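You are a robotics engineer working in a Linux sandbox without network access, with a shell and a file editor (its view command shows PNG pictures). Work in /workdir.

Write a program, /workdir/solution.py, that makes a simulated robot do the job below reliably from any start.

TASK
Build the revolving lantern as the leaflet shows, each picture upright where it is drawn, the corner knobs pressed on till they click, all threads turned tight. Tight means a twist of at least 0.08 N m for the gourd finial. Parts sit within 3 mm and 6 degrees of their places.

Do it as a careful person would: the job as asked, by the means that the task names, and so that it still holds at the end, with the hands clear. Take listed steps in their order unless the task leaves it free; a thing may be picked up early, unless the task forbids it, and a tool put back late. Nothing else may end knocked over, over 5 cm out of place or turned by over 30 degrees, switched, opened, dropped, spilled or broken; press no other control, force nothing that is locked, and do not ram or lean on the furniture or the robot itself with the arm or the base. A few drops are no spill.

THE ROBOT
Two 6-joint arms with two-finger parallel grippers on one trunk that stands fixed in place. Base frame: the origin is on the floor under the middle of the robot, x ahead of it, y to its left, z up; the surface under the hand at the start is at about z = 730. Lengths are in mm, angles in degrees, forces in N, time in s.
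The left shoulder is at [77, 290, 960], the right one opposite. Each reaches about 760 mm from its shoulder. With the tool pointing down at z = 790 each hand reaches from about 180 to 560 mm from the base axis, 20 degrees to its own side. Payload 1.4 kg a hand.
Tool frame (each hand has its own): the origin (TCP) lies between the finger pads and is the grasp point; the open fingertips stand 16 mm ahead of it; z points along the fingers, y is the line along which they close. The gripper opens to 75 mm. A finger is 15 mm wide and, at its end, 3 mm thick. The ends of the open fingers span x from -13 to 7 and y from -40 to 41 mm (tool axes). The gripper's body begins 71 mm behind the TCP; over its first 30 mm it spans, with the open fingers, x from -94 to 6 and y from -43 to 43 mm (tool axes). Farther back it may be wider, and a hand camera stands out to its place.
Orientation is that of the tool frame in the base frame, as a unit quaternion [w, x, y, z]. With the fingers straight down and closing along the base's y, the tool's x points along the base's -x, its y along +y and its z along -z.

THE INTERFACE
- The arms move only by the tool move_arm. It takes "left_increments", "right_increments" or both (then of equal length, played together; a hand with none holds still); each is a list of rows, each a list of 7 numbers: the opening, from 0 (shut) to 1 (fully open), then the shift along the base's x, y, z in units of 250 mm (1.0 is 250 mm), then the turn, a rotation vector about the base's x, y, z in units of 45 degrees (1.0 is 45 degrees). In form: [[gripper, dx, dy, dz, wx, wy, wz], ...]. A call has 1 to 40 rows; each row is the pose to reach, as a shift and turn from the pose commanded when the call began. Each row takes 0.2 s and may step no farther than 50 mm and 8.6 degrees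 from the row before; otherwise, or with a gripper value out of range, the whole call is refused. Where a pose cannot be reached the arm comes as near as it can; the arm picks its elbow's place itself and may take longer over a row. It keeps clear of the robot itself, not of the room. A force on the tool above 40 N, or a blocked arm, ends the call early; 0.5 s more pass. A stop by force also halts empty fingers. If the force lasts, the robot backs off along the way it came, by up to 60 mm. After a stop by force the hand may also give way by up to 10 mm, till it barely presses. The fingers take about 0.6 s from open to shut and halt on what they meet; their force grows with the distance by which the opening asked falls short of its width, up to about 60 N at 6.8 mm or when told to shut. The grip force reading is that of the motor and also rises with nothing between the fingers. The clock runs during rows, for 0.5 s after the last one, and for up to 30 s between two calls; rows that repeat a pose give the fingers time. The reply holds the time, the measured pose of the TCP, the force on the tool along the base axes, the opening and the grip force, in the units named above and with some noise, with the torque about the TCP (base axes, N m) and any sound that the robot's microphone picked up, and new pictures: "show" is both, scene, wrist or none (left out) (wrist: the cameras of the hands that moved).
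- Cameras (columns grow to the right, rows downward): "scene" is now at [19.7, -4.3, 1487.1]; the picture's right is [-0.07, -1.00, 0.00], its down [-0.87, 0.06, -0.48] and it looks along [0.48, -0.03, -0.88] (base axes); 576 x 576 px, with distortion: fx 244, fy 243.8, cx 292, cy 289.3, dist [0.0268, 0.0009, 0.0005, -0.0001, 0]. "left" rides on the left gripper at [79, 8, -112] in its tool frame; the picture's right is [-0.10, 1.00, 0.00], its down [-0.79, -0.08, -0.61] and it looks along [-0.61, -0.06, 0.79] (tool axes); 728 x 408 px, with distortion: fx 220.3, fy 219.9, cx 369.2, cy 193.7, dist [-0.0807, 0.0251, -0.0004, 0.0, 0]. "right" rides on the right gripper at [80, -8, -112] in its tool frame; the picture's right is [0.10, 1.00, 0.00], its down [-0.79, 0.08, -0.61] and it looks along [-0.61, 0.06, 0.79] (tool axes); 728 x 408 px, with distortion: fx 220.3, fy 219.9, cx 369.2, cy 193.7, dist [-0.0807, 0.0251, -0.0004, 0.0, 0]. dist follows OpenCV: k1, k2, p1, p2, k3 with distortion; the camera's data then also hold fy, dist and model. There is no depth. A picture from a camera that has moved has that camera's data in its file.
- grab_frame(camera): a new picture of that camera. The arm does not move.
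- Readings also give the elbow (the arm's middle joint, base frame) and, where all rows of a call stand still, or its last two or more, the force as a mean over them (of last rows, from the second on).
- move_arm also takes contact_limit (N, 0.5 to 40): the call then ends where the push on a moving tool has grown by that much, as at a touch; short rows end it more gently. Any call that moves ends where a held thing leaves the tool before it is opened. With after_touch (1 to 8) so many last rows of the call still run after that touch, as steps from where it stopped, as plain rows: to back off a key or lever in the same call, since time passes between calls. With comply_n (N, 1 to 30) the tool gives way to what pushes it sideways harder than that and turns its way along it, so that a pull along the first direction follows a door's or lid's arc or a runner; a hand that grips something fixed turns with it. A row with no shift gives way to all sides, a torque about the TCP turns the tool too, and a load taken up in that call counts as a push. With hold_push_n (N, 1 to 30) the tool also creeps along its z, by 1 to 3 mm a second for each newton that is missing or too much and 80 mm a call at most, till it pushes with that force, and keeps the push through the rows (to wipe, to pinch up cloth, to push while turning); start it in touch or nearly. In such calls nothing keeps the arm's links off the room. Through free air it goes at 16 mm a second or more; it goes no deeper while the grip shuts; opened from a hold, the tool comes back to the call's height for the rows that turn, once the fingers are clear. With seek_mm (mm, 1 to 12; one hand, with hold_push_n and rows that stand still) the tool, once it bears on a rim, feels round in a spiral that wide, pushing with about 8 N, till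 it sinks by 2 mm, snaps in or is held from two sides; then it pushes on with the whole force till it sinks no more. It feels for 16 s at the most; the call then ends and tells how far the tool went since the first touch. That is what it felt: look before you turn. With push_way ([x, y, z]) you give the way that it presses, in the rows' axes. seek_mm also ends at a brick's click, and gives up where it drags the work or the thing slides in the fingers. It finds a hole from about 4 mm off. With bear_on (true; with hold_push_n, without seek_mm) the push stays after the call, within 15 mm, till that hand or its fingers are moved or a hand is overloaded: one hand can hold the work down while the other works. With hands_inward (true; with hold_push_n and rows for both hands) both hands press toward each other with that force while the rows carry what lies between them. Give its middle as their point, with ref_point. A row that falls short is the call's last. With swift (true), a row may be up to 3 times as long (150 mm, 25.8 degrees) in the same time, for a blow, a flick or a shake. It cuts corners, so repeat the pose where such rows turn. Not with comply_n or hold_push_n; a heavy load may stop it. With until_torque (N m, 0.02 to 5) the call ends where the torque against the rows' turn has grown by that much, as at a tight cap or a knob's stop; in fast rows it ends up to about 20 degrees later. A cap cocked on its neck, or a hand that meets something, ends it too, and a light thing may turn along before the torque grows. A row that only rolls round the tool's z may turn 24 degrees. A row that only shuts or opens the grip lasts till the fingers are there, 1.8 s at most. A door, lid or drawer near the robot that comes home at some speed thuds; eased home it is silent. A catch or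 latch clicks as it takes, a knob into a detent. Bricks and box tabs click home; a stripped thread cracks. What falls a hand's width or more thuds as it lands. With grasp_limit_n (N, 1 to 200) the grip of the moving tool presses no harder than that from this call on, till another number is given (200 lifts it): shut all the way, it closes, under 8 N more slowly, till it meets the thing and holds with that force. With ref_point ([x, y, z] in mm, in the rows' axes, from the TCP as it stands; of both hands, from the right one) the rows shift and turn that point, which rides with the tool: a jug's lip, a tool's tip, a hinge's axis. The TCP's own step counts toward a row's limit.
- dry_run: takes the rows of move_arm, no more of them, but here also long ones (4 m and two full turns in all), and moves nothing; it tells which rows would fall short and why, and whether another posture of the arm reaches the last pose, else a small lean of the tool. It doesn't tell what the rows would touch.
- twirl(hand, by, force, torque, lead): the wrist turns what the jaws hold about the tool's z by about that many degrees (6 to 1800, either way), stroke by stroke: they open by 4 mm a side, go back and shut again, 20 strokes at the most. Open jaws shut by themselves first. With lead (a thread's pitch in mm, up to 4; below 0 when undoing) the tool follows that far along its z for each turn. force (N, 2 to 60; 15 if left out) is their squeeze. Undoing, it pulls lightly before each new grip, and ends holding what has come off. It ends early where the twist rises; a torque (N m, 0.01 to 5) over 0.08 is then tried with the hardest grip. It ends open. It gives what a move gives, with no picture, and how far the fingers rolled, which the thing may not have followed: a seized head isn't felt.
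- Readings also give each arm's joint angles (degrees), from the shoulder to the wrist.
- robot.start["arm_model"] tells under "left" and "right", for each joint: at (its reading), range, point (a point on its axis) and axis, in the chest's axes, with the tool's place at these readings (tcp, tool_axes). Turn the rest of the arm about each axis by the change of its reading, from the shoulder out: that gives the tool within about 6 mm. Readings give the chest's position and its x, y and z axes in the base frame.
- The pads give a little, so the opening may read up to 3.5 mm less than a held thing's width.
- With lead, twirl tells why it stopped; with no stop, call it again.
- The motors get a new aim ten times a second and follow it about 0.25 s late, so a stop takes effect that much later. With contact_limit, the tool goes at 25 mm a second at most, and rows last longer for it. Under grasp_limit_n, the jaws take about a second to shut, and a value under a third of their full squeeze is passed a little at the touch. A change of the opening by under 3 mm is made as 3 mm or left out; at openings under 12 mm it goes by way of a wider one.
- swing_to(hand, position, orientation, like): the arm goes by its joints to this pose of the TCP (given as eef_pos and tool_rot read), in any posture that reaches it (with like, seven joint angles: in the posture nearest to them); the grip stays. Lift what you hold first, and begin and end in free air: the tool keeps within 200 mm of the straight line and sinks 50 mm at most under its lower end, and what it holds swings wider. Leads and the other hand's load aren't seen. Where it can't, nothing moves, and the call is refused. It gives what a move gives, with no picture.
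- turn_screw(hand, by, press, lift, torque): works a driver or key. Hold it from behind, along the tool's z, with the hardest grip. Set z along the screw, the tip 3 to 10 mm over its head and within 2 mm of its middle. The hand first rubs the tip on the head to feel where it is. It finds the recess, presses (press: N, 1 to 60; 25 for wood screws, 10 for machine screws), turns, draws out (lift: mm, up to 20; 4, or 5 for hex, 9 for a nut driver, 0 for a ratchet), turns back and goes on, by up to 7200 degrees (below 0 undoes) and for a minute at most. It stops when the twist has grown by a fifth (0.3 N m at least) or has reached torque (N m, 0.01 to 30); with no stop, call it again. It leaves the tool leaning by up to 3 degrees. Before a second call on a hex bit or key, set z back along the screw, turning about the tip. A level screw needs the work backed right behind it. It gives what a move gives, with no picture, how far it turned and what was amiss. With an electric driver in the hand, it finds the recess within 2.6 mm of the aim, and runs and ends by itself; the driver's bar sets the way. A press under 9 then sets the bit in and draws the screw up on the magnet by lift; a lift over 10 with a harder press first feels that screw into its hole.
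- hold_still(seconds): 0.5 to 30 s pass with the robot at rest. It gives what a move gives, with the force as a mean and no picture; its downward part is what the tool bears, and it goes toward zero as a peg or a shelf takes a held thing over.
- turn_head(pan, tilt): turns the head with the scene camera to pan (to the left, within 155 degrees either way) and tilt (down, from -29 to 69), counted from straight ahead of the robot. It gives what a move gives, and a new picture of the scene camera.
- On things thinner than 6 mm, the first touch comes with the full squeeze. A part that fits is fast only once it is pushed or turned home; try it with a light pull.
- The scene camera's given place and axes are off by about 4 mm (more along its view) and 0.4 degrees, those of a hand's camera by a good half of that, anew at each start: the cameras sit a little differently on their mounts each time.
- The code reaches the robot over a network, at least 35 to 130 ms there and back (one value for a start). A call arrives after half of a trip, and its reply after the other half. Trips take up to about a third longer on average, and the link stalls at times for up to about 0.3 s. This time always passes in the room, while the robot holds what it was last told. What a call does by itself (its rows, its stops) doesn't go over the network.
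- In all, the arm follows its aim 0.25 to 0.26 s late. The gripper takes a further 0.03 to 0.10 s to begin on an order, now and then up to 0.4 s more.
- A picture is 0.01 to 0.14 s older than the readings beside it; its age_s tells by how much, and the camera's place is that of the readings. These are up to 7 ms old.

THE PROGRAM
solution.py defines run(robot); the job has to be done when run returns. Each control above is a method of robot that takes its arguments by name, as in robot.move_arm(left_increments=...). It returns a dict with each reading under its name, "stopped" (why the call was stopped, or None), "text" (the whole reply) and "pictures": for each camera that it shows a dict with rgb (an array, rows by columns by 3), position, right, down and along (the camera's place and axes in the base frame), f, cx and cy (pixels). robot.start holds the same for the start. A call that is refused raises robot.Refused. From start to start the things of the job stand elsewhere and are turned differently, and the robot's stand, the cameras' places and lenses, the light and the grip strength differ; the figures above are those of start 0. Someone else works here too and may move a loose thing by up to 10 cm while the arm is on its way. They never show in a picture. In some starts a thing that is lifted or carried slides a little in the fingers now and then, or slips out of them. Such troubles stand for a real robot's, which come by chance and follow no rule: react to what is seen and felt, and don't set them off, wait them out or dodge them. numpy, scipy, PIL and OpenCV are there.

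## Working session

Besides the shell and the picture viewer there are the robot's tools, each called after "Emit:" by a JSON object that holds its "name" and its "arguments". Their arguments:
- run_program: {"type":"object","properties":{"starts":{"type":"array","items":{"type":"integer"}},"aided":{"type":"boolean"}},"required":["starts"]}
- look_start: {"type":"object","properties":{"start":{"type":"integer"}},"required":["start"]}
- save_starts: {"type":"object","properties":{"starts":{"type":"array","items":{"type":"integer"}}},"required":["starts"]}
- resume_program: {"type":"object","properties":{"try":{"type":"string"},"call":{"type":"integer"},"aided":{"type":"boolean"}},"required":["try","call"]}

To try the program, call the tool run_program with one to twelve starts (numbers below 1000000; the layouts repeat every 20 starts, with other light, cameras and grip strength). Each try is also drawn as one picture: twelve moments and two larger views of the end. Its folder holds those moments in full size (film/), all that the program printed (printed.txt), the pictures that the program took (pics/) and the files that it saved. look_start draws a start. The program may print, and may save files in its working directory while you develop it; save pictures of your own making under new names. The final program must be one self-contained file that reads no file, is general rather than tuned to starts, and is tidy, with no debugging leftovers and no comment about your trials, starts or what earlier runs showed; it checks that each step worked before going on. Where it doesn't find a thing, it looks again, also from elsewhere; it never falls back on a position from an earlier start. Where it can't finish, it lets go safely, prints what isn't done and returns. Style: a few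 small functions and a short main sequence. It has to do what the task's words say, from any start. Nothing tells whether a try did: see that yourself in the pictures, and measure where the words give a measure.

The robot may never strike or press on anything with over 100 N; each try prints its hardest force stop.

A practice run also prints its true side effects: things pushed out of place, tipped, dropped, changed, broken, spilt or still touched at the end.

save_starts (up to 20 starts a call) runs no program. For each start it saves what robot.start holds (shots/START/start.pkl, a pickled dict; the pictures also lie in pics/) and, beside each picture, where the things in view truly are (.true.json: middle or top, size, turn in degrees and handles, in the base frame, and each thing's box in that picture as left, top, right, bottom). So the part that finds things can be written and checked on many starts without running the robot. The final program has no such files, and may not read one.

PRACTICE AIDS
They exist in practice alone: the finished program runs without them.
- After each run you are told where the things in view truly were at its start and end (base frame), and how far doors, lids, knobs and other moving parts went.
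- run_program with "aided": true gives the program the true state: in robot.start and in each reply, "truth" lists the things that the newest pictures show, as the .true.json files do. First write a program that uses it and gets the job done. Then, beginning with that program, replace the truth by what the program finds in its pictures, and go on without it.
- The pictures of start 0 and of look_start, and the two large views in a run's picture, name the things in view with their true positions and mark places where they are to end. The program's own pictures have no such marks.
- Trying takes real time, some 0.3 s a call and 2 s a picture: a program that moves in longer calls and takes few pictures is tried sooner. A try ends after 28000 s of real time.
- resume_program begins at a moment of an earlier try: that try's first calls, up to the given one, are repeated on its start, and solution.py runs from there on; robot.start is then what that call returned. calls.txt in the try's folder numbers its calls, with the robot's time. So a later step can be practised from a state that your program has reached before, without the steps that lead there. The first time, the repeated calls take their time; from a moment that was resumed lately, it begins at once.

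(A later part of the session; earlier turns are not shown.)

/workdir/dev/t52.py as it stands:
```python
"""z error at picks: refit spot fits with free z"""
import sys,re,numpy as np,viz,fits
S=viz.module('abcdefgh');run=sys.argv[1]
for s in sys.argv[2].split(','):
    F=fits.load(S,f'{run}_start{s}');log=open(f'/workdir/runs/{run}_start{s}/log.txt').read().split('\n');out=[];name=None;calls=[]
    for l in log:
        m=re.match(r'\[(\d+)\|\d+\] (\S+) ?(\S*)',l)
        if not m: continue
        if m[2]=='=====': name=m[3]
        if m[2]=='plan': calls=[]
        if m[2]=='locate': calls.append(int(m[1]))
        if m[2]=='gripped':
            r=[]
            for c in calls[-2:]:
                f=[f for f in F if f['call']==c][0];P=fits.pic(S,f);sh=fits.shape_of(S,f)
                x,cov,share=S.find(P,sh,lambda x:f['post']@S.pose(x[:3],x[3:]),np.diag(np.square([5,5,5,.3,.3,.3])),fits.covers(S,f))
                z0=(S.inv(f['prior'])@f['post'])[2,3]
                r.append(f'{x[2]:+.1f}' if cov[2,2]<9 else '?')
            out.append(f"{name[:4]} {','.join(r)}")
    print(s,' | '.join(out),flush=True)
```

```bash
cd /workdir/dev; cat src/g_steps.py src/h_main.py; cat build.sh devhook.py xtruth.py resume.sh
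```

```text
# ---------------------------------------------------------------- taking and setting a part

FIRM, SLID = np.array([1, .6, 1, .3, 1, .3]), np.array([2, 0, 5, 0, 5, 0])


def spot(bench, arm, part, shape, shift, turn, least):
    """Looks at a part that stands before the open hand, and notes where it is."""
    kind, back = part.kind, inv(arm.tool())
    covers = [(STAND, back)] + [(other.kind.shape, back @ other.frame) for other in bench.loose
                                if other is not part and norm(other.frame[:3, 3] - part.frame[:3, 3]) < 160]
    sigmas = *shift, 1, kind.lean, kind.lean if kind.period < 180 else .2, turn if kind.period > 15 else .01
    seen, share = locate(arm, arm.photo(), shape, back @ part.frame, sigmas, covers)
    if share < least:
        raise Trouble(f'the {kind.name} is not where it was')
    part.frame = arm.tool() @ seen


def approach(bench, arm, part, seat, skip):
    """Brings the open hand before the part and looks at it closely. Returns the plan for it."""
    kind = part.kind
    for shift, turn in ((9, 20 if kind.period == 90 and kind.holder.solids else 4), (4, 4), (4, 4)):
        usable = (plan for plan in plans(arm, part, seat, bench.things(arm, part))[:12]
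                  if arm.reaches(arm.series([plan.look, plan.frame @ plan.grip]))
                  and arm.reaches(arm.series([arm.site() @ plan.seat @ at(z=rise) @ plan.grip for rise in (kind.depth + 30, 0)])))
        choice = list(itertools.islice(usable, skip + 1))
        if not choice:
            raise Trouble(f'the {kind.name} is out of reach')
        plan, arm.opening = choice[-1], kind.opening
        log('plan', round(plan.effort), 'pitch', round(np.degrees(np.arccos(-plan.grip[2, 2]))), plan.grip[:3, 3], 'yaws', round(yaw_of(plan.frame)), round(yaw_of(plan.seat)), arm.solve(plan.frame @ plan.grip)[0])
        bench.swing(arm, arm.solve(plan.look)[0])
        part.frame = plan.frame
        spot(bench, arm, part, kind.shape + kind.holder, (shift, shift), turn, .45)
        change = inv(plan.frame) @ part.frame
        if norm(change[:3, 3]) < 12 and (kind.period == 15 or abs(yaw_of(change)) < 6):
            return plan
    raise Trouble(f'the {kind.name} does not stand still')


def holds(arm, kind):
    return max(kind.width - 2.9, 1.2) < arm.width < kind.width + 1.5


def regard(bench, arm, part, near=True):
    """Looks at the part in the hand, which may have slid, and if near, at the lantern, also by the lookout.

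    Tells whether the part was seen from two sides.
    """
    kind, picture, other, back = part.kind, arm.photo(), bench.lookout, inv(arm.lens())
    if not holds(arm, kind):
        raise Trouble(f'the {kind.name} is not in the hand as it should be')

    def slid(errors):
        return back @ part.taken @ at(z=kind.pinch) @ pose(*errors[SLIP].reshape(2, 3)) @ at(z=-kind.pinch)

    def note():
        part.held = arm.lens() @ slid(arm.errors)
        arm.load = [(kind.shape, part.held)]

    arm.forget(SLIP, 0, FIRM)
    covers = seen_from(back, hand(arm.width)) + [(bench.lantern, inv(arm.eye()) @ arm.site())]
    if arm.learn(picture, kind.front or kind.shape, slid, covers, SLIP, 0 * FIRM, SLID) or not arm.load:
        note()
    found, twice = near and arm.sight(picture, bench.lantern, arm.load, drift=.7), False
    if near and other:
        picture = other.photo()
        if other.sight(picture, bench.lantern, seen_from(bench.relay(arm), arm.bodies()), drift=.7):
            lantern = inv(other.eye()) @ other.site()
            covers = seen_from(inv(other.lens()), hand(other.width) + seen_from(bench.relay(arm), arm.bodies()[:-1]))
            found = True
            twice = arm.learn(picture, kind.shape, lambda errors: lantern @ inv(arm.site(errors)) @ arm.eye(errors) @ slid(errors),
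                              covers + [(bench.lantern, lantern)], SLIP, FIRM * (1, 0, 1, 0, .7, 0), .7 * SLID)
    if twice:
        note()
        part.taken = part.held
    if near and not found:
        raise Lost('the lantern is not where it was')
    return twice


def take(bench, arm, part, grip):
    """Looks at the part once more from just above, grips it and lifts it off its place."""
    kind = part.kind
    arm.settle(part.frame @ grip @ at(z=-np.clip(kind.shape.cloud[:, 2].max() - kind.pinch + 10, 14, 36)), 5)
    spot(bench, arm, part, kind.front or kind.shape + kind.holder, (.5 if kind.front else 2, 2), 1, .2 if kind.front else .35)
    goal = part.frame @ grip
    arm.settle(goal)
    width = arm.grip(0, grasp_limit_n=kind.squeeze)
    log('gripped', kind.name, width, arm.reply[arm.side + '_gripper_force'], (inv(goal) @ arm.tool())[:3, 3])
    arm.clicked = False
    if not holds(arm, kind):
        raise Trouble(f'the fingers missed the {kind.name}')
    held = inv(arm.tool()) @ part.frame
    if kind.period > 15:
        held = at(*PINCH) @ pose(turn=turn_of(inv(held @ grip)) * (1, 0, 1)) @ at(*-np.array(PINCH)) @ held
    part.held = part.taken = at(y=-carry(held, carry(grip, PINCH))[1]) @ held
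    arm.move(at(z=25) @ goal, 6)
    regard(bench, arm, part, near=False)


def insert(bench, arm, part, seat, skip):
    """Sets the held part into its seat, as far as it goes without force.

    It is lowered only a little past the rim at first. If it rests there, it is looked at, lifted and aimed afresh.
    """
    kind, nudge, bias, rests = part.kind, np.zeros(3), np.zeros(3), 0
    tip = (0, 0, kind.skirt)

    def goal(shift):
        return at(*shift + nudge - bias) @ arm.site() @ seat @ inv(part.held)

    def place():
        return carry(arm.tool() @ part.held, tip) + bias - carry(arm.site() @ seat, tip)

    def lower(shift, afresh, free=False):
        if afresh:
            arm.stoop(goal(shift), carry(part.held, tip), free=free)
        else:
            arm.move(goal(shift), 6, free=False)
        log('lower', shift, 'lag', place() - shift, turn_of(arm.tool() @ part.held @ inv(arm.site() @ seat)), arm.reply[arm.side + '_ft_force'])
        return place() - shift

    up = np.array([0, 0, 1.])
    over = up * (kind.depth + kind.skirt + 30)
    bench.post_lookout(arm, [goal(over), goal(up * (kind.depth + 5)), goal(0 * up)], skip)
    bench.swing(arm, arm.solve(goal(over))[0])
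    regard(bench, arm, part)
    log('over', place())
    if kind.skirt:
        arm.move(goal(up * (kind.depth + 30)), 8)
    for _ in range(3):
        lag = lower(up * (kind.depth + 5), True, True)
        regard(bench, arm, part)
        log('hover', place())
        if norm(lag) < 3 and norm(place()[:2]) < 4:
            break
    for turn in range(14):
        aside = carry(at(yaw=137.5 * turn), (.8 * np.sqrt(max(turn - 1, 0)), 0, 0))
        for stage, height in enumerate(np.unique(np.maximum(kind.depth - np.array([6, 13, 999]), kind.proud - 3))[::-1]):
            lag = lower(aside + up * height, stage == 0)
            if lag[2] > 3.2:
                break
            if stage and height > 50:
                regard(bench, arm, part)
                log('entered', place())
                if norm(place()[:2]) > 3.5:
                    break
        twice = regard(bench, arm, part)
        log('END', twice, place(), turn_of(arm.tool() @ part.held @ inv(arm.site() @ seat)))
        if place()[2] < kind.proud + min((kind.depth - kind.proud) / 2, 5) and norm(place()[:2]) < 5:
            return
        log('STUCK')
        if place()[2] < kind.depth - 5:
            arm.move(goal(up * (kind.depth + 5)), 6)
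        else:
            sight = carry(arm.tool() @ part.held, tip) - arm.eye()[:3, 3]
            rests += 1
            bias = (bias + sight / sight[2] * np.clip(kind.depth - place()[2], -3, 3) / min(rests, 2)) * (not twice)
            nudge[:2] -= lag[:2].clip(-3, 3) * .5
    raise Trouble(f'the {kind.name} does not go into its seat')


def withdraw(arm, opening, rise=60.):
    """Opens the fingers and draws them off upward."""
    arm.load = []
    arm.grip(max(opening, arm.opening))
    if arm.tool()[2, 3] < 980:
        arm.move(at(z=rise) @ arm.tool(), 8)


def let_go(arm, part):
    arm.follow([arm.read], free=False)
    withdraw(arm, part.kind.width + 12, 30)
    part.held = None


def put_back(bench, arm, part):
    """Returns the held part to the place it came from."""
    goal = part.frame @ inv(part.held)
    bench.swing(arm, arm.solve(at(z=30) @ goal)[0])
    arm.stoop(at(z=-2) @ goal, part.held[:3, 3], free=False)
    let_go(arm, part)


def press_home(bench, arm, part, seat):
    """Presses the held knob down, harder each time, until it clicks."""
    arm.grip(0, grasp_limit_n=60)
    for force in (11, 15, 19, 23, 27, 31):
        with contextlib.suppress(Trouble):
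            arm.press(part.held[:3, 3], (force - 5, force - 2, force))
        log('press', force, (inv(arm.site() @ seat) @ arm.tool() @ part.held)[:3, 3], arm.reply[arm.side + '_ft_force'])
        if arm.clicked:
            break
    arm.press(part.held[:3, 3], (force * .5, 0))
    if not arm.clicked:
        raise Trouble('the knob did not click')


def screw_home(bench, arm, part, seat):
    """Turns the finial down, stroke by stroke, until the twist stays well over what is asked."""
    kind, twists, rise = part.kind, [], part.kind.proud

    def roll():
        return wrap(yaw_of(arm.tool() @ DOWN) - arm.heading(arm.site()[:3, 3]))

    def goal(turn=0.):
        return at(*(arm.site() @ seat)[:3, 3], yaw_of(arm.tool() @ part.held) + turn) @ at(z=rise) @ inv(part.held)

    def swivel(turn, force=0.):
        path = arm.series([goal(share) for share in np.linspace(0, turn, int(abs(turn) / 6) + 2)[1:]], arm.read)
        arm.follow([arm.loaded(angles, force) for angles in path], free=not force, still=2)

    for stroke in range(20):
        for _ in range(12):
            if roll() < -80:
                break
            rising = len(twists) > 6 and max(twists[-2:]) > np.median(twists) + .07
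            swivel(max(-15 if rising else -60, -92 - roll()), 3 if stroke else 5)
            twists.append(arm.reply[arm.side + '_ft_torque'][2])
            log('twist', round(roll()), twists[-1], arm.width, (inv(arm.site() @ seat) @ arm.tool() @ part.held)[:3, 3], arm.reply[arm.side + '_ft_force'])
            if len(twists) > 9 and sum(twist > np.median(twists) + .095 for twist in twists[-5:]) >= 3:
                return
        arm.follow([arm.read], free=False)
        arm.grip(kind.width + 14)
        part.held = inv(aim((-2, 0, kind.pinch), 0))
        swivel(90 - roll())
        picture = arm.photo()
        arm.sight(picture, bench.lantern, [(kind.shape, part.held)], drift=2)
        seen, share = locate(arm, picture, kind.shape, inv(arm.tool()) @ goal() @ part.held, (.4, .4, 1.5, .1, .1, .01))
        rise = np.clip((inv(arm.site() @ seat) @ arm.tool() @ seen)[2, 3], 0, kind.proud)
        log('finial', round(rise, 1), seen[:3, 3] - part.held[:3, 3])
        if norm((seen - part.held)[:2, 3]) > 1.5 or abs((seen - part.held)[2, 3]) > 3:
            arm.stoop(goal(), PINCH, rise=16)
        if abs(arm.grip(0, grasp_limit_n=22) - kind.width) > 2.5:
            raise Trouble('the finial is off its stud')
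    raise Trouble('the finial does not get tight')


def seated(bench, arm, part, seat):
    """Looks with both hands whether the part that was let go stands in its seat."""
    misses, shape = [], part.kind.shape
    arm.move(arm.tool() @ at(z=-50))
    for viewer in filter(None, (bench.lookout, arm)):
        picture = viewer.photo()
        covers = [] if viewer is arm else seen_from(bench.relay(arm), arm.bodies())
        viewer.sight(picture, bench.lantern, covers + [(shape, inv(viewer.tool()) @ viewer.site() @ seat)], drift=1)
        site = inv(viewer.tool()) @ viewer.site()
        seen, share = locate(viewer, picture, shape, site @ seat, (1, 1, 3, 1, 1, 1), covers + [(bench.lantern, site)])
        miss = inv(site @ seat) @ seen
        log('inspect', viewer.side, part.kind.name, round(share, 2), miss[:3, 3], turn_of(miss))
        if share > .45:
            misses.append(max(miss[2, 3], norm(turn_of(miss)[:2])))
    return bool(misses) and np.mean(misses) < 4.5


def release(bench, arm, part, seat, lenient):
    """Lets the part go and checks it; if it has not settled in its seat, grips it again."""
    tool, held = arm.tool(), part.held
    let_go(arm, part)
    if not part.kind.proud and not seated(bench, arm, part, seat) and not lenient:
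        arm.grip(part.kind.opening)
        arm.move(tool @ at(z=-28))
        arm.settle(tool)
        arm.grip(0, grasp_limit_n=part.kind.squeeze)
        part.held, arm.load = held, [(part.kind.shape, held)]
        raise Trouble(f'the {part.kind.name} has not settled in its seat')


# ---------------------------------------------------------------- the base

FAR_VIEWS = ((0, 15, 190, 0), (45, 15, 160, 10), (-50, 15, 160, -10))
NEAR_VIEWS = ((-10, 25, 140, 0), (60, 0, 80, 10), (-75, 0, 100, -10))


def handy_site(picture, base):
    """A free place on the table where both arms reach the lantern well."""
    picture.free[:] = 1
    picture.claim(Shape([(block(90, 90, -24, 0), None)]), base)
    points = grid(TABLE)
    pixels = picture.pixels(carry(inv(picture.eye), points))
    hues = np.diff(np.log(cv2.blur(picture.colours(pixels), (3, 3)) + 10))
    under = look_up(picture.free, pixels) < .5
    around = ~under & (norm(points[..., :2] - base[:2, 3]) < 125)
    bare = under | (norm(hues - np.median(hues[around], 0)) < .09)
    room = 5 * cv2.distanceTransform(cv2.medianBlur(bare.astype('u1'), 3), cv2.DIST_L2, 5)
    cost = norm(points[..., :2] - HANDY) + 10 * np.maximum(100 - room, 0)
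    return points.reshape(-1, 3)[cost.argmin(), :2]


def shift_base(bench, arm, place):
    """Lifts the base by the bridge between its wells, takes it to a place, and turns it as far as the arm can."""
    site, options = arm.site(), []
    yaw = yaw_of(site)
    for side, pitch, whole, share in itertools.product((0, 180), (0, 15, -15, 30), (-yaw, np.copysign(360, yaw) - yaw), (1, .7, .4, 0)):
        grip, turn = aim((0, 0, -1), side, pitch), whole * share
        stops = [at(*site[:2, 3], DECK, yaw), at(*site[:2, 3], DECK + 22, yaw)]
        stops += [at(*place, DECK + 22, yaw + step) for step in np.linspace(0, turn, 6)] + [at(*place, DECK, yaw + turn)]
        if abs(turn) < 230:
            cost = effort(arm, [stop @ grip for stop in stops], np.zeros((1, 3)), 30, 15) + abs(pitch) / 3 + abs(turn) / 20
            options.append((cost + (share < 1) * (60 + abs(wrap(yaw + turn)) / 4), grip, stops))
    for cost, grip, stops in sorted(options, key=lambda option: option[0])[:8]:
        if arm.reaches(arm.series([stop @ grip for stop in stops])):
            break
    log('shift', round(cost), 'pitch', round(np.degrees(np.arccos(-grip[2, 2]))), round(yaw), '->', round(yaw_of(stops[-1])), place)
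    arm.opening = 50
    bench.swing(arm, arm.solve(at(z=60) @ site @ grip)[0])
    if not arm.sight(arm.photo(), BASE, drift=1):
        raise Trouble('the base is not where it was')
    arm.settle(arm.site() @ grip @ at(z=-16), 4)
    if not arm.sight(arm.photo(), BASE, drift=1):
        raise Trouble('the base is not where it was')
    arm.settle(arm.site() @ grip)
    width = arm.grip(0, grasp_limit_n=40)
    log('base width', width)
    if abs(width - 26.5) < 2.5:
        path = []
        for before, after in zip(stops, stops[1:]):
            count = int(max(norm((after - before)[:3, 3]) / (4 if after[2, 3] != before[2, 3] else 15), abs(yaw_of(inv(before) @ after)) / 6)) + 1
            for share in np.arange(1, count + 1) / count:
                path.append(at(*(before + (after - before) * share)[:3, 3], yaw_of(before) + yaw_of(inv(before) @ after) * share) @ grip)
        arm.follow(arm.series(path, arm.read), free=False)
        log('carried', arm.width, (inv(stops[-1]) @ arm.tool() @ inv(grip))[:3, 3], arm.reply[arm.side + '_ft_force'])
        arm.expect(arm.tool() @ inv(grip), 3, 3)
    withdraw(arm, 48, 80)
    if not arm.sight(arm.photo(), BASE):
        raise Trouble('the base is not where it was put')


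def set_base(bench):
    """Puts the base where both arms reach it, its plate to the far side, and lets both learn their errors on it."""
    left, right = bench.arms
    for _ in range(4):
        try:
            place = handy_site(bench.find_base(), right.site())
            bench.learn(right, FAR_VIEWS)
            for _ in range(4):
                if norm(right.site()[:2, 3] - place) > 20 or abs(yaw_of(right.site())) > 6:
                    shift_base(bench, right, place)
            bench.learn(right, NEAR_VIEWS)
            left.expect(right.site(), 4, 1)
            bench.learn(left, FAR_VIEWS + NEAR_VIEWS)
            return
        except Trouble as trouble:
            log('TROUBLE', trouble)
            withdraw(right, 48)
    raise Trouble('the base cannot be put in place')


# ---------------------------------------------------------------- the job

STEPS = [*(('candle', at(*well, -12)) for well in WELLS), ('spindle', at(z=-12)), ('drum', at(z=34)), ('wheel', at(z=98)),
         *(('post', at(x, y, -12)) for y in (-60, 60) for x in (60, -60)),
         ('moon panel', at(-60, 0, 0, 90)), ('carp panel', at(0, 60)), ('star panel', at(60, 0, 0, 90)), ('lotus panel', at(0, -60)),
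         ('roof', at(z=126)), *(('knob', at(x, y, 134)) for y in (60, -60) for x in (-60, 60)), ('finial', at(z=148))]
FASTEN = {'knob': press_home, 'finial': screw_home}


def get_clear(part, seat):
    """After a hitch, lifts the hand that was at work, with the part if it still has it."""
    arm, kind = part.arm, part.kind
    if part.held is not None and holds(arm, kind):
        height = (inv(arm.site() @ seat) @ arm.tool() @ part.held)[2, 3]
        arm.load = [(kind.shape, part.held)]
        arm.move(at(z=max(kind.depth + kind.skirt + 25 - height, 10)) @ arm.tool(), 8)
    else:
        part.held = None
        withdraw(arm, kind.opening)


def recover(bench, part, steps, hitch, attempt):
    """Gets clear and looks afresh where things are."""
    if part:
        get_clear(part, steps[0][1])
    if isinstance(hitch, Lost) and bench.lantern is BASE:
        if part.held is not None:
            put_back(bench, part.arm, part)
        set_base(bench)
    elif isinstance(hitch, Lost):
        bench.find_lantern()
    if not part or part.held is None:
        bench.survey([name for name, _ in steps], 25 * (attempt % 3 - 1))


def choose(bench, name):
    """The nearest loose part with that name, with the arm on its side."""
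    part = min((part for part in bench.loose if part.kind.name == name), key=lambda part: part.frame[0, 3], default=None)
    if not part:
        raise Trouble(f'no {name} is to be seen')
    part.arm = bench.nearest(part.frame[:3, 3])
    if bench.lookout is not part.arm.mate:
        bench.park(part.arm)
    return part


def install(bench, steps):
    """Does the first of the steps, trying again after a hitch."""
    (name, seat), part, hitch = steps[0], None, None
    log('=====', name)
    for attempt in range(7):
        try:
            if hitch:
                recover(bench, part, steps, hitch, attempt)
            if not part or part.held is None:
                part = choose(bench, name)
                plan = approach(bench, part.arm, part, seat, attempt // 2)
                take(bench, part.arm, part, plan.grip)
            insert(bench, part.arm, part, plan.seat, attempt // 2)
            if name in FASTEN:
                FASTEN[name](bench, part.arm, part, plan.seat)
            release(bench, part.arm, part, plan.seat, attempt > 2)
            bench.loose.remove(part)
            bench.lantern += part.kind.shape.moved(plan.seat, part.kind.traced)
            return
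        except (Trouble, bench.robot.Refused) as trouble:
            log('TROUBLE', trouble)
            hitch = trouble
    if part:
        get_clear(part, seat)
        if part.held is not None:
            put_back(bench, part.arm, part)
    raise Trouble(f'the {name} cannot be fitted ({hitch})')


def run(robot):
    bench, steps = Bench(robot), list(STEPS)
    try:
        set_base(bench)
        bench.survey([name for name, _ in steps])
        while steps:
            install(bench, steps)
            steps.pop(0)
    except (Trouble, robot.Refused) as trouble:
        print(f'Stopped: {trouble}. Not fitted: {", ".join(name for name, _ in steps)}.')
    with contextlib.suppress(Trouble, robot.Refused):
        bench.park()
#!/bin/bash
# build.sh parts-glob "main.py ..." [watchdog seconds]
cd /workdir/dev; { cat src/$1*.py; [ -n "$2" ] && cat $2; echo; echo "WATCH = ${3:-900}"; cat devhook.py; } > ../solution.py; python3 -m py_compile ../solution.py


# ================= development hooks =================
import os as _os, threading as _th, pickle as _pk, traceback as _tb, time as _time
np.set_printoptions(precision=2, suppress=True, linewidth=220)
_LOG = open('log.txt', 'w')
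_N = [0, 0.]
def log(*a):
    print(f'[{_N[0]}|{_N[1]:.0f}]', *a, file=_LOG, flush=True)
def _bark():
    log('WATCHDOG'); _os._exit(3)
_t = _th.Timer(WATCH, _bark); _t.daemon = True; _t.start()
_find = find; _FITS = []; _FF = open('fits.pkl', 'wb')
def _name(shape):
    return next((n for n, v in globals().items() if v is shape), None) or next((f'FINGERS[{i}]' for i in (0, 1) if FINGERS[i] is shape), shape)
def find(picture, shape, place, spread, covers=(), **k):
    out = _find(picture, shape, place, spread, covers, **k)
    f0 = place(np.zeros(len(spread))); J = np.array([np.r_[(c := inv(f0) @ place(s))[:3, 3], turn_of(c)] for s in .1 * np.eye(len(spread))]) / .1
    nm = _name(shape)
    _FITS.append(dict(call=_N[0], eye=picture.eye, shape=nm if isinstance(nm, str) else 'LANTERN' if len(shape.solids) > 5 else 'PART', solids=[(p.corners, t and t.__name__) for p, t in shape.solids], marks=[(l, t.__name__) for l, t in shape.marks], prior=f0, post=place(out[0]), spread=J.T @ spread @ J, cov=J.T @ out[1] @ J, share=out[2],
                      covers=[(_name(c) if isinstance(_name(c), str) else [p.corners for p in c.pieces], f) for c, f in covers]))
    _pk.dump(_FITS[-1], _FF); _FF.flush()
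    return out
_TRUTH = []
class _Robot:
    def __init__(s, r): s._r = r; s.start = r.start; s.Refused = r.Refused
    def __getattr__(s, n):
        f = getattr(s._r, n)
        def call(*a, **k):
            r = f(*a, **k); _N[0] += 1; _N[1] = r.get('t', _N[1])
            if r.get('truth') and r.get('pictures'): _TRUTH.append((_N[0], _N[1], r['truth'])); _pk.dump(_TRUTH, open('truth.pkl', 'wb'))
            extra = [l for l in r.get('text', '').split('\n') if l and not any(l.startswith(p) for p in ('t:', 'left_', 'right_', 'chest', 'head pan', 'left joints', 'right joints')) and n != 'grab_frame']
            if n == 'dry_run' and 'short' not in r['text']: extra = []
            if extra: log('   TEXT', n, ' | '.join(extra)[:400])
            return r
        return call
_identify = identify
def identify(pictures, spots, names):
    _pk.dump(dict(pics=[(p.rgb.round().clip(0, 255).astype('u1'), p.focal, p.middle, p.dist, p.eye, p.free > .5) for p in pictures], spots=spots, names=names, truth=_TRUTH[-len(pictures):]), open(f'view{_N[0]}.pkl', 'wb'))
    return _identify(pictures, spots, names)
_install = install
def install(bench, steps):
    keep = lambda o, skip: {k: v for k, v in vars(o).items() if k not in skip}
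    _pk.dump(dict(call=_N[0], left=len(steps), arms=[keep(a, ('robot', 'load', 'reply', 'mate', 'camera')) for a in bench.arms], cast=bench.cast, lookout=bench.lookout and bench.arms.index(bench.lookout), lenses=[keep(a.camera, ('rgb', 'free', 'levels')) for a in bench.arms],
                  loose=[(p.kind.name, p.frame) for p in bench.loose], first=globals().get('_FIRST'), bare=bench.lantern is BASE,
                  solids=[(p.corners, t and t.__name__) for p, t in bench.lantern.solids], marks=[(l, t.__name__) for l, t in bench.lantern.marks]), open(f'state{_N[0]}.pkl', 'wb'))
    _install(bench, steps)
def _restore(robot):
    import base64, zlib
    st = _pk.loads(zlib.decompress(base64.b64decode(STATE))); bench = object.__new__(Bench); bench.robot, bench.cast, bench.arms = robot, st['cast'], []; _N[0] = st['call']
    for d in st['arms']:
        a = object.__new__(Arm); vars(a).update(d); a.robot, a.load, a.reply = robot, [], robot.start; bench.arms.append(a)
    bench.arms[0].mate, bench.arms[1].mate = bench.arms[::-1]
    for a, d in zip(bench.arms, st['lenses']): a.camera = object.__new__(Picture); vars(a.camera).update(d)
    bench.lookout = None if st['lookout'] is None else bench.arms[st['lookout']]; bench.loose = [Part(KINDS[n], f) for n, f in st['loose']]
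    bench.lantern = BASE if st['bare'] else Shape([(Piece(c), t and globals()[t]) for c, t in st['solids']], [(l, globals()[t]) for l, t in st['marks']])
    if st['first'] and '_FIRST' in globals(): _FIRST.extend(st['first'])
    return bench, list(STEPS[-st['left']:])
_run = run
def run(robot):
    t0 = _time.time()
    try:
        _run(_Robot(robot))
    except Exception:
        log(_tb.format_exc()); print(_tb.format_exc().split(chr(10))[-2][-90:])
    log('real', _time.time() - t0, 'cpu', _time.process_time())


NAMES = {'tin candle': 'candle', 'lantern spindle': 'spindle', 'paper shadow drum': 'drum', 'foil vane wheel': 'wheel', 'bamboo post': 'post',
         'lantern roof': 'roof', 'corner knob': 'knob', 'gourd finial': 'finial', 'red star panel': 'star panel', 'yellow carp panel': 'carp panel',
         'blue moon panel': 'moon panel', 'green lotus panel': 'lotus panel'}
def identify(pictures, spots, names):
    import sys; bench = sys._getframe(2).f_locals['self']
    seen, rng = [], np.random.default_rng(1)
    for call, t, truth in _TRUTH[::-1][:len(pictures)]:
        for t in truth:
            if t['name'] in NAMES and norm(t['centre'][:2] - bench.arms[1].site()[:2, 3]) > 100 and not any(n == t['name'] and norm(np.subtract(c, t['centre'])) < 15 for n, c, _ in seen):
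                seen.append((t['name'], t['centre'], at(*(t['centre'][:2] + rng.normal(0, 3, 2)), t['foot_top_z'][0], t['yaw'] + rng.normal(0, 3))))
    parts = [Part(KINDS[NAMES[n]], f) for n, c, f in seen]
    log('identified', len(parts), 'of', len(names), 'missing', [n for n in set(names) if sum(p.kind.name == n for p in parts) < names.count(n)])
    if not _FIRST:
        _FIRST.extend([('knob', at(0, -58) @ p.frame) for p in parts if p.kind.name == 'post'] + [('finial', at(0, -63) @ p.frame) for p in parts if p.kind.name == 'spindle'])
    for name in ('knob', 'finial'):
        for n, f in sorted(_FIRST, key=lambda e: -e[1][0, 3]):
            if n == name and sum(p.kind.name == name for p in parts) < names.count(name) and not any(p.kind.name == name and norm(p.frame[:2, 3] - f[:2, 3]) < 25 for p in parts):
                parts.append(Part(KINDS[name], f))
    return parts
_FIRST = []
#!/bin/bash
# resume.sh RUN_startS CALL COUNT "extra.py ..." : builds a solution that does COUNT steps from a saved state
cd /workdir/dev; python3 - "$@" <<'P' > /tmp/xresume.py
import sys,base64,zlib
print(f"\nSTATE = {base64.b64encode(zlib.compress(open(f'/workdir/runs/{sys.argv[1]}/state{sys.argv[2]}.pkl','rb').read()))!r}")
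print(f"""def run(robot):
    bench, steps = _restore(robot)
    for _ in range(min({sys.argv[3]}, len(steps))):
        install(bench, steps); steps.pop(0)
    bench.park()
""")
P
./build.sh '[a-h]' "/tmp/xresume.py $4" 2400
```

```bash
cd /workdir/dev; grep -h "real " ../runs/038_start*/log.txt | cut -c1-100; cat t59.py; python3 t52.py 038 0,2,5,6,9,13,17 2>&1 | tail -30 | cut -c1-200
```

```text
[774|1620] real 1896.7980263233185 cpu 290.325967462
[1033|2106] real 2303.0296351909637 cpu 321.303609228
[814|1666] real 1892.6287641525269 cpu 303.986068178
[960|1792] real 1761.47074842453 cpu 283.798838999
[825|1731] real 2171.5292398929596 cpu 446.264284188
[1060|1970] real 1899.966651916504 cpu 288.250786458
[978|1989] real 2557.617656469345 cpu 505.825563065
[1076|2278] real 2772.9237921237946 cpu 473.234520318
exec(open('t58.py').read().split('for s,d in D.items()')[0])
for s,d in D.items():
    a=object.__new__(S.Arm);vars(a).update(d['arms']['right']);allrows=[r for r in d['rows'] if r['side']=='right'];keys=list(dict.fromkeys(r['truth'] for r in allrows))
    for mode,n in (('none',0),('tilt',2)):
      for use in ('base','all'):
        rows=[r for r in allrows if use=='all' or r['name']=='base']
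        def one(r,x):
            e,extra,pl=x[:15],x[15:15+n],x[15+n:].reshape(-1,3)
            X,Y,Z,yaw=r['truth'];p=pl[keys.index(r['truth'])]
            fr=S.at(X+p[0],Y+p[1],754 if r['name']=='base' else 736,yaw+p[2]-(90 if r['name']=='base' else 0))
            df=S.inv(r['seen'])@S.inv(eye(a,r['angles'],e,extra,mode))@fr
            if r['name']!='base': df=df@S.at(yaw=-90*round(S.yaw_of(df)/90))
            return np.r_[df[:3,3],S.turn_of(df)]
        def res(x):
            out=[(x[:15]-np.r_[np.zeros(12),1,0,-4])/SG,x[15:15+n]/1.,(x[15+n:].reshape(-1,3)/(30,30,30)).ravel()]
            return np.hstack(out+[np.linalg.solve(np.linalg.cholesky(r['cov']+np.diag([.9,.9,.9,.25,.25,.25])**2),one(r,x)) for r in rows])
        r=least_squares(res,np.zeros(15+n+3*len(keys)));print(s,mode,use,round(2*r.cost),r.x[:15+n],'roof',one(allrows[-2],r.x)[2:5],'site',r.x[15+n:].reshape(-1,3)[-2])
0 cand -1.8,-1.6 | cand -1.7,-2.9 | spin ?,-3.7 | drum -1.5,+0.1 | whee -3.1,-0.5 | post +0.1,-0.3 | post +0.1,-3.4 | post +0.4,-4.2 | post +1.0,-0.3 | moon +0.6,? | carp +0.2,-3.7 | star +0.0,-2.3 | 
2 cand +2.9,-5.7 | cand +0.6,-5.3 | cand +2.0,-5.3 | spin ?,-2.1 | drum -1.6,+0.2 | whee -3.6,-0.9 | post +3.2,+0.4 | post -0.1,+0.9 | post ?,-3.0 | post -0.2,-0.8 | moon +0.0,+1.3 | carp -2.0,? | sta
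5 cand +3.6,-5.1 | cand +2.2,-5.0 | spin ?,-2.7 | drum -0.4,+0.4 | whee -3.2,-0.7 | post -8.7,-8.0 | post -4.4,-3.9 | post +7.1,+6.1 | post -0.6,-6.1 | moon -1.8,-4.4 | carp -0.7,+1.1 | carp -2.3,+7.1
6 cand +0.1,-1.0 | cand +4.4,+2.4 | spin ?,-3.1 | drum -1.4,-0.1 | whee -3.6,-0.3 | post -0.9,-0.2 | post +0.1,-0.1 | post +0.4,-1.0 | post -0.6,-0.7 | moon -1.3,? | carp -1.3,? | star -0.8,+0.5 | lot
9 cand +2.1,-6.1 | cand +1.5,-6.3 | spin ?,-2.6 | drum -1.6,+0.3 | whee -3.7,-0.9 | post -1.4,-1.7 | post +1.4,-0.7 | post +5.4,-0.3 | post -0.0,+0.8 | moon -0.8,+0.6 | carp -2.5,-0.2 | star -0.8,+15.
13 cand +2.1,-4.7 | cand +0.9,-4.8 | spin ?,-1.5 | drum -0.1,+0.3 | whee -2.5,+0.1 | post -3.0,-1.2 | post -0.1,-2.3 | post ?,-0.5 | post +0.0,-4.4 | moon +0.3,-3.5 | carp +0.2,+4.5 | star -0.2,-0.1 |
17 cand -0.7,-6.1 | cand +1.4,-5.0 | spin ?,-1.7 | drum -0.7,+0.5 | whee -2.0,+0.2 | post +8.0,-0.2 | post +0.0,-2.7 | post ?,-1.0 | post +0.3,-0.1 | moon +0.4,-3.9 | carp +0.9,? | star +0.8,+8.9 | lo
```

```bash
cd /workdir/dev; cat t57.py; cat fits.py; cat viz.py; cat fake.py
```

```text
"""collects true camera poses (from base / roof fits) with joint readings"""
import viz,fits,pickle,types,numpy as np,glob,re,sys,json
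S=viz.module('abcdefgh');np.set_printoptions(precision=1,suppress=True,linewidth=220)
run=sys.argv[1];out={}
for s in sys.argv[2].split(','):
    d=f'{run}_start{s}';F=fits.load(S,d);T=pickle.load(open(f'/workdir/runs/{d}/truth.pkl','rb'))
    st=pickle.load(open(sorted(glob.glob(f'/workdir/runs/{d}/state*.pkl'),key=len)[0],'rb'));L=open(f'/workdir/runs/{d}/log.txt').read()
    sides={int(m[1]):m[2] for m in re.finditer(r'\[(\d+)\|\d+\] learn (\w+) site',L)}
    i=L.find('===== roof');roofs=[int(c) for c in re.findall(r'\[(\d+)\|\d+\] locate',L[i:])[:2]] if i>0 else []
    arms={}
    for dd in st['arms']:
        a=object.__new__(S.Arm);vars(a).update(dd);a.errors=np.zeros(30);a.slack=np.zeros(6);a.limits=a.limits+(-3,3);a.limits[2,0]=5;arms[a.side]=a
    rows=[];done=set()
    for f in F:
        c=f['call']
        if c in done: continue
        if c in roofs: side,name='right','lantern roof'
        elif f['shape']=='BASE' and c<st['call'] and c in sides: side,name=sides[c],'base'
        else: continue
        done.add(c);tr=[x for cc,_,t in T if cc==c for x in t if name in x['name']]
        if not tr or f['share']<.7: continue
        P=fits.pic(S,f);x,cov,share=S.fit(P,fits.shape_of(S,f),lambda x:f['post']@S.pose(x[:3],x[3:]),np.diag([9.]*3+[3.]*3)**2,np.zeros(6),fits.covers(S,f),(2,1.5,1.5))
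        a=arms[side];ang,miss=a.solve(f['eye']@S.inv(a.mount));t=tr[0]
        rows.append(dict(call=c,side=side,name=name,angles=ang,seen=f['post']@S.pose(x[:3],x[3:]),cov=cov,truth=(*t['centre'][:2],t['foot_top_z'][0],t['yaw']),miss=miss))
    out[s]=dict(rows=rows,arms={k:{n:v for n,v in vars(a).items()} for k,a in arms.items()});print(s,len(rows),[r['miss'].round(2) for r in rows if r['miss']>.1],flush=True)
pickle.dump(out,open('/tmp/poses.pkl','wb'))
"""helpers to look at recorded fits"""
import sys,glob,json,pickle,os,numpy as np,cv2,viz
np.set_printoptions(precision=2,suppress=True,linewidth=200)
def shape_of(S,n):
    if isinstance(n,dict):
        if n['shape'] not in ('LANTERN','PART'): return eval(n['shape'],vars(S))
        return S.Shape([(S.Piece(c),t and getattr(S,t)) for c,t in n['solids']],[(l,getattr(S,t)) for l,t in n['marks']])
    return eval(n,vars(S)) if isinstance(n,str) else S.Shape([(S.Piece(c),None) for c in n])
def stream(f):
    f=open(f,'rb');out=[]
    while True:
        try: x=pickle.load(f)
        except EOFError: return out
        out+=x if isinstance(x,list) else [x]
def load(S,run):
    d=sorted(glob.glob(f'/workdir/runs/{run}*'),key=len)[0];F=stream(d+'/fits.pkl');pics=[]
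    for j in sorted(glob.glob(d+'/pics/*.json')):
        if '.true' in j: continue
        pics.append((np.array(json.load(open(j))['position']),j.replace('.json','.png')))
    casts={}
    for f in F:
        f['file']=min(pics,key=lambda p:np.linalg.norm(p[0]-f['eye'][:3,3]))[1];f['run']=os.path.basename(d)
        cam=f['file'].split('_')[-1][:-4]
        if cam not in casts: casts[cam]=S.colour_cast(viz.loadpic(sorted(glob.glob(d+f'/pics/*_{cam}.png'))[0]))
        f['cast']=casts[cam]
    return F
def pic(S,f): return S.Picture(viz.loadpic(f['file']),f['cast'])
def covers(S,f): return [(shape_of(S,n),fr) for n,fr in f['covers']]
def refit(S,f,shape=None,key='prior',scale=1):
    shape=shape or shape_of(S,f);P=pic(S,f);place=lambda x:f[key]@S.pose(x[:3],x[3:])
    x,c,sh=S.find(P,shape,place,f['spread']*scale**2+1e-6*np.eye(6),covers(S,f));return P,place(x),x,c,sh
def profile(S,P,frame,half,z0,z1,sc=8,text='',gain=1.,shape=None):
    eye=S.inv(frame)[:3,3];u=S.unit(np.cross((0,0,1.),eye));U,Z=np.meshgrid(np.arange(-half,half,1/sc),np.arange(z1,z0,-1/sc))
    im=(P.colours(P.pixels(S.carry(frame,U[...,None]*u+Z[...,None]*np.array((0,0,1.)))))*gain)[:,:,::-1].clip(0,255).astype('u1').copy()
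    step=5 if sc>=5 else 10
    for z in range(int(np.ceil(z0/step))*step,int(z1),step):
        r=int((z1-z)*sc);im[min(r,len(im)-1),::6]=(0,255,255);cv2.putText(im,str(z),(0,r),0,.35,(0,255,255))
    for x in range(-int(half/step)*step,int(half),step): im[::6,int((x+half)*sc)]=(0,255,255) if x else (255,0,255)
    cv2.putText(im,text+f' el{np.degrees(np.arctan2(eye[2]-(z0+z1)/2,np.hypot(*eye[:2]))):.0f}',(25,10),0,.4,(255,255,255));return im
if __name__=='__main__':
    # fits.py run sel cols size [re]
    S=viz.module('abcdefgh');F=load(S,sys.argv[1]);sel=sys.argv[2].split(',');cols=int(sys.argv[3]);sz=int(sys.argv[4]);ims=[]
    for i,f in enumerate(F):
        if not(sel==['all'] or str(f['call']) in sel or any(s.isalpha() and s in str(f['shape']) for s in sel)): continue
        P=pic(S,f);fr,sh=f['post'],f['share']
        if len(sys.argv)>5: P,fr,x,c,sh=refit(S,f);print(f['call'],f['shape'][:20],round(sh,2),x,np.sqrt(np.diag(c)))
        ims.append(viz.overlay(S,P,[(shape_of(S,f),fr,covers(S,f))],size=(sz,sz),text=f"{f['call']} {os.path.basename(f['file'])[:3]} {f['shape'][:12]} {sh:.2f}"))
    viz.sheet(ims,cols)
import cv2,numpy as np,json
def loadpic(path):
    d=json.load(open(path.replace('.png','.json')));d['rgb']=cv2.imread(path)[:,:,::-1].copy();return d
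def overlay(S,pic,items,sc=3,size=None,pad=12,text='',edges=True):
    """items: (shape,frame,covers)"""
    U=[];M=[]
    for sh,fr,cov in items:
        P,W,T=sh.samples(pic,fr,cov)
        if not len(P): continue
        u,n=S.normals(pic,fr,P,W);U.append(u)
        for t in set(T):
            k=T==t;d,w=pic.edges(u[k],n[k],t,1.5);M+=[(a,b,c) for a,b,c in zip(u[k],d,w)]
    if not U: U=[np.array([[0,0],pic.size])]
    U=np.vstack(U);lo=np.maximum(U.min(0)-pad,0).astype(int);hi=np.minimum(U.max(0)+pad,pic.size).astype(int)
    if size: sc=min(size[0]/(hi[0]-lo[0]),size[1]/(hi[1]-lo[1]))
    im=np.ascontiguousarray(pic.rgb[lo[1]:hi[1],lo[0]:hi[0],::-1].clip(0,255).astype('u1'))
    im=cv2.resize(im,None,fx=sc,fy=sc,interpolation=cv2.INTER_CUBIC)
    for u,d,w in M:
        c=(255,0,255) if w<.25 else (0,255,0) if abs(d)<.4 else (255,255,0) if d<0 else (0,255,255)
        p=((u-lo+.5)*sc-.5);cv2.circle(im,(int(p[0]*16),int(p[1]*16)),16,c,-1,cv2.LINE_AA,4)
    if pic.size[0]!=pic.size[1]: im=cv2.rotate(im,cv2.ROTATE_180)
    if size:
        o=np.zeros((size[1]+1,size[0]+1,3),'u1');o[:im.shape[0],:im.shape[1]]=im;im=o
    cv2.putText(im,text,(2,12),0,.42,(0,0,0),3);cv2.putText(im,text,(2,12),0,.42,(255,255,255),1)
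    return im
def sheet(ims,cols,out='/tmp/a.png'):
    H=max(i.shape[0] for i in ims);W=max(i.shape[1] for i in ims);rows=-(-len(ims)//cols)
    o=np.zeros((H*rows,W*min(cols,len(ims)),3),np.uint8)
    for k,i in enumerate(ims): o[k//cols*H:k//cols*H+i.shape[0],k%cols*W:k%cols*W+i.shape[1]]=i
    cv2.imwrite(out,o)
def module(*parts):
    import types,glob,os
    import sys;m=types.ModuleType("S");m.log=lambda *a:None;sys.modules["S"]=m;d=os.path.dirname(os.path.abspath(__file__))
    src=''.join(open(f).read() for f in sorted(glob.glob(d+'/src/*.py')) if not parts or os.path.basename(f)[0] in parts[0])
    open('/tmp/S_mod.py','w').write(src);exec(compile(src,'/tmp/S_mod.py','exec'),m.__dict__);return m
"""kinematics-only run of the sources: fake.py start"""
import sys,pickle,json,numpy as np,time,viz,glob
m=viz.module('abcdefgh');LOG=[];np.set_printoptions(precision=1,suppress=True,linewidth=200);m.log=lambda *a:LOG.append(' '.join(map(str,a)))
s0=int(sys.argv[1]);st=pickle.load(open(f'/workdir/shots/{s0}/start.pkl','rb'));ROWS=[0]
truth={}
for f in glob.glob(f'/workdir/shots/{s0}/pics/*.true.json'):
    d=json.load(open(f));d=d if isinstance(d,list) else d.get('things') or d.get('truth')
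    for t in d: truth[t['name'],tuple(t['centre'])]=t
def local(name):
    f=sys._getframe(2)
    while f:
        if name in f.f_locals: return f.f_locals[name]
        f=f.f_back
def send(s,path,still=3,**k):
    s.read=s.sent=np.array(path[-1]);ROWS[0]+=len(path)+still+2.5;s.width=s.opening or (local('kind').width-.5 if local('kind') else 26.2)
    tw=local('twists');s.reply={s.side+'_ft_force':[0,0,0],s.side+'_gripper_force':0,s.side+'_ft_torque':[0,0,.07+.2*(isinstance(tw,list) and len(tw)>30)]}
    s.clicked=True
m.Arm.rebase=lambda s:None
m.FRICTION=m.FRICTION*0;m.BACKLASH=m.BACKLASH*0
m.Arm.send=send;m.Arm.reaches=lambda s,x:True
m.find=lambda pic,shape,place,spread,covers=(),**k:(place(np.zeros(len(spread))) is None or np.zeros(len(spread)),np.linalg.cholesky(spread) is None or spread,1.)
N={'tin candle': 'candle', 'lantern spindle': 'spindle', 'paper shadow drum': 'drum', 'foil vane wheel': 'wheel', 'bamboo post': 'post','lantern roof': 'roof', 'red star panel': 'star panel', 'yellow carp panel': 'carp panel','blue moon panel': 'moon panel', 'green lotus panel': 'lotus panel'}
def identify(pictures,spots,names):
    P=[m.Part(m.KINDS[N[t['name']]],m.at(*t['centre'][:2],736,t['yaw'])) for t in truth.values() if t['name'] in N]
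    return P+[m.Part(m.KINDS['knob'],m.at(0,-58)@p.frame) for p in P if p.kind.name=='post']+[m.Part(m.KINDS['finial'],m.at(0,-63)@p.frame) for p in P if p.kind.name=='spindle']
m.identify=identify
class R:
    start=st
    class Refused(Exception): pass
    def grab_frame(s,camera): return st
import copy
CASES=[];_post=m.Bench.post_lookout
def post(b,arm,tools,skip):
    if len(sys.argv)>3: yield_case(b,arm,tools)
    _post(b,arm,tools,skip)
def yield_case(b,arm,tools):
    other=arm.mate;side=np.sign(other.pivots[0,1]);cloud=np.vstack([b.things(other),*map(arm.cloud,arm.series(tools))]);row=[]
    for c in CAND:
        x,y,z,yaw,pitch=c;key=(c,other.side)
        if key not in IK: IK[key]=other.solve(m.aim(other.site()[:3,3]+(x,side*y,z),-side*yaw,pitch))
        angles,miss=IK[key]
        row.append(b.doubt(arm,angles,tools[1:]) if miss<15 and angles[2]<140 and other.gap(angles,cloud,12)>42 else 9)
    CASES.append((local('name'),other.side,row));pickle.dump((CAND,CASES),open(f'/tmp/look{s0}.pkl','wb'))
import itertools;IK={}
CAND=[c for c in itertools.product((-110,-40,30,90,145),(100,145,190,240),(120,165,215,270),(5,45,80),(15,35)) if c[0]+120*np.cos(np.radians(c[3]))<180]
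m.Bench.post_lookout=post
t=time.time()
try: m.run(R())
finally: print('\n'.join(l[:150] for l in LOG if l.startswith(tuple(sys.argv[2].split(','))if len(sys.argv)>2 else ('=====','plan','lookout','TROUBLE'))));print('cpu',time.time()-t,'sim',ROWS[0]*.2)
```

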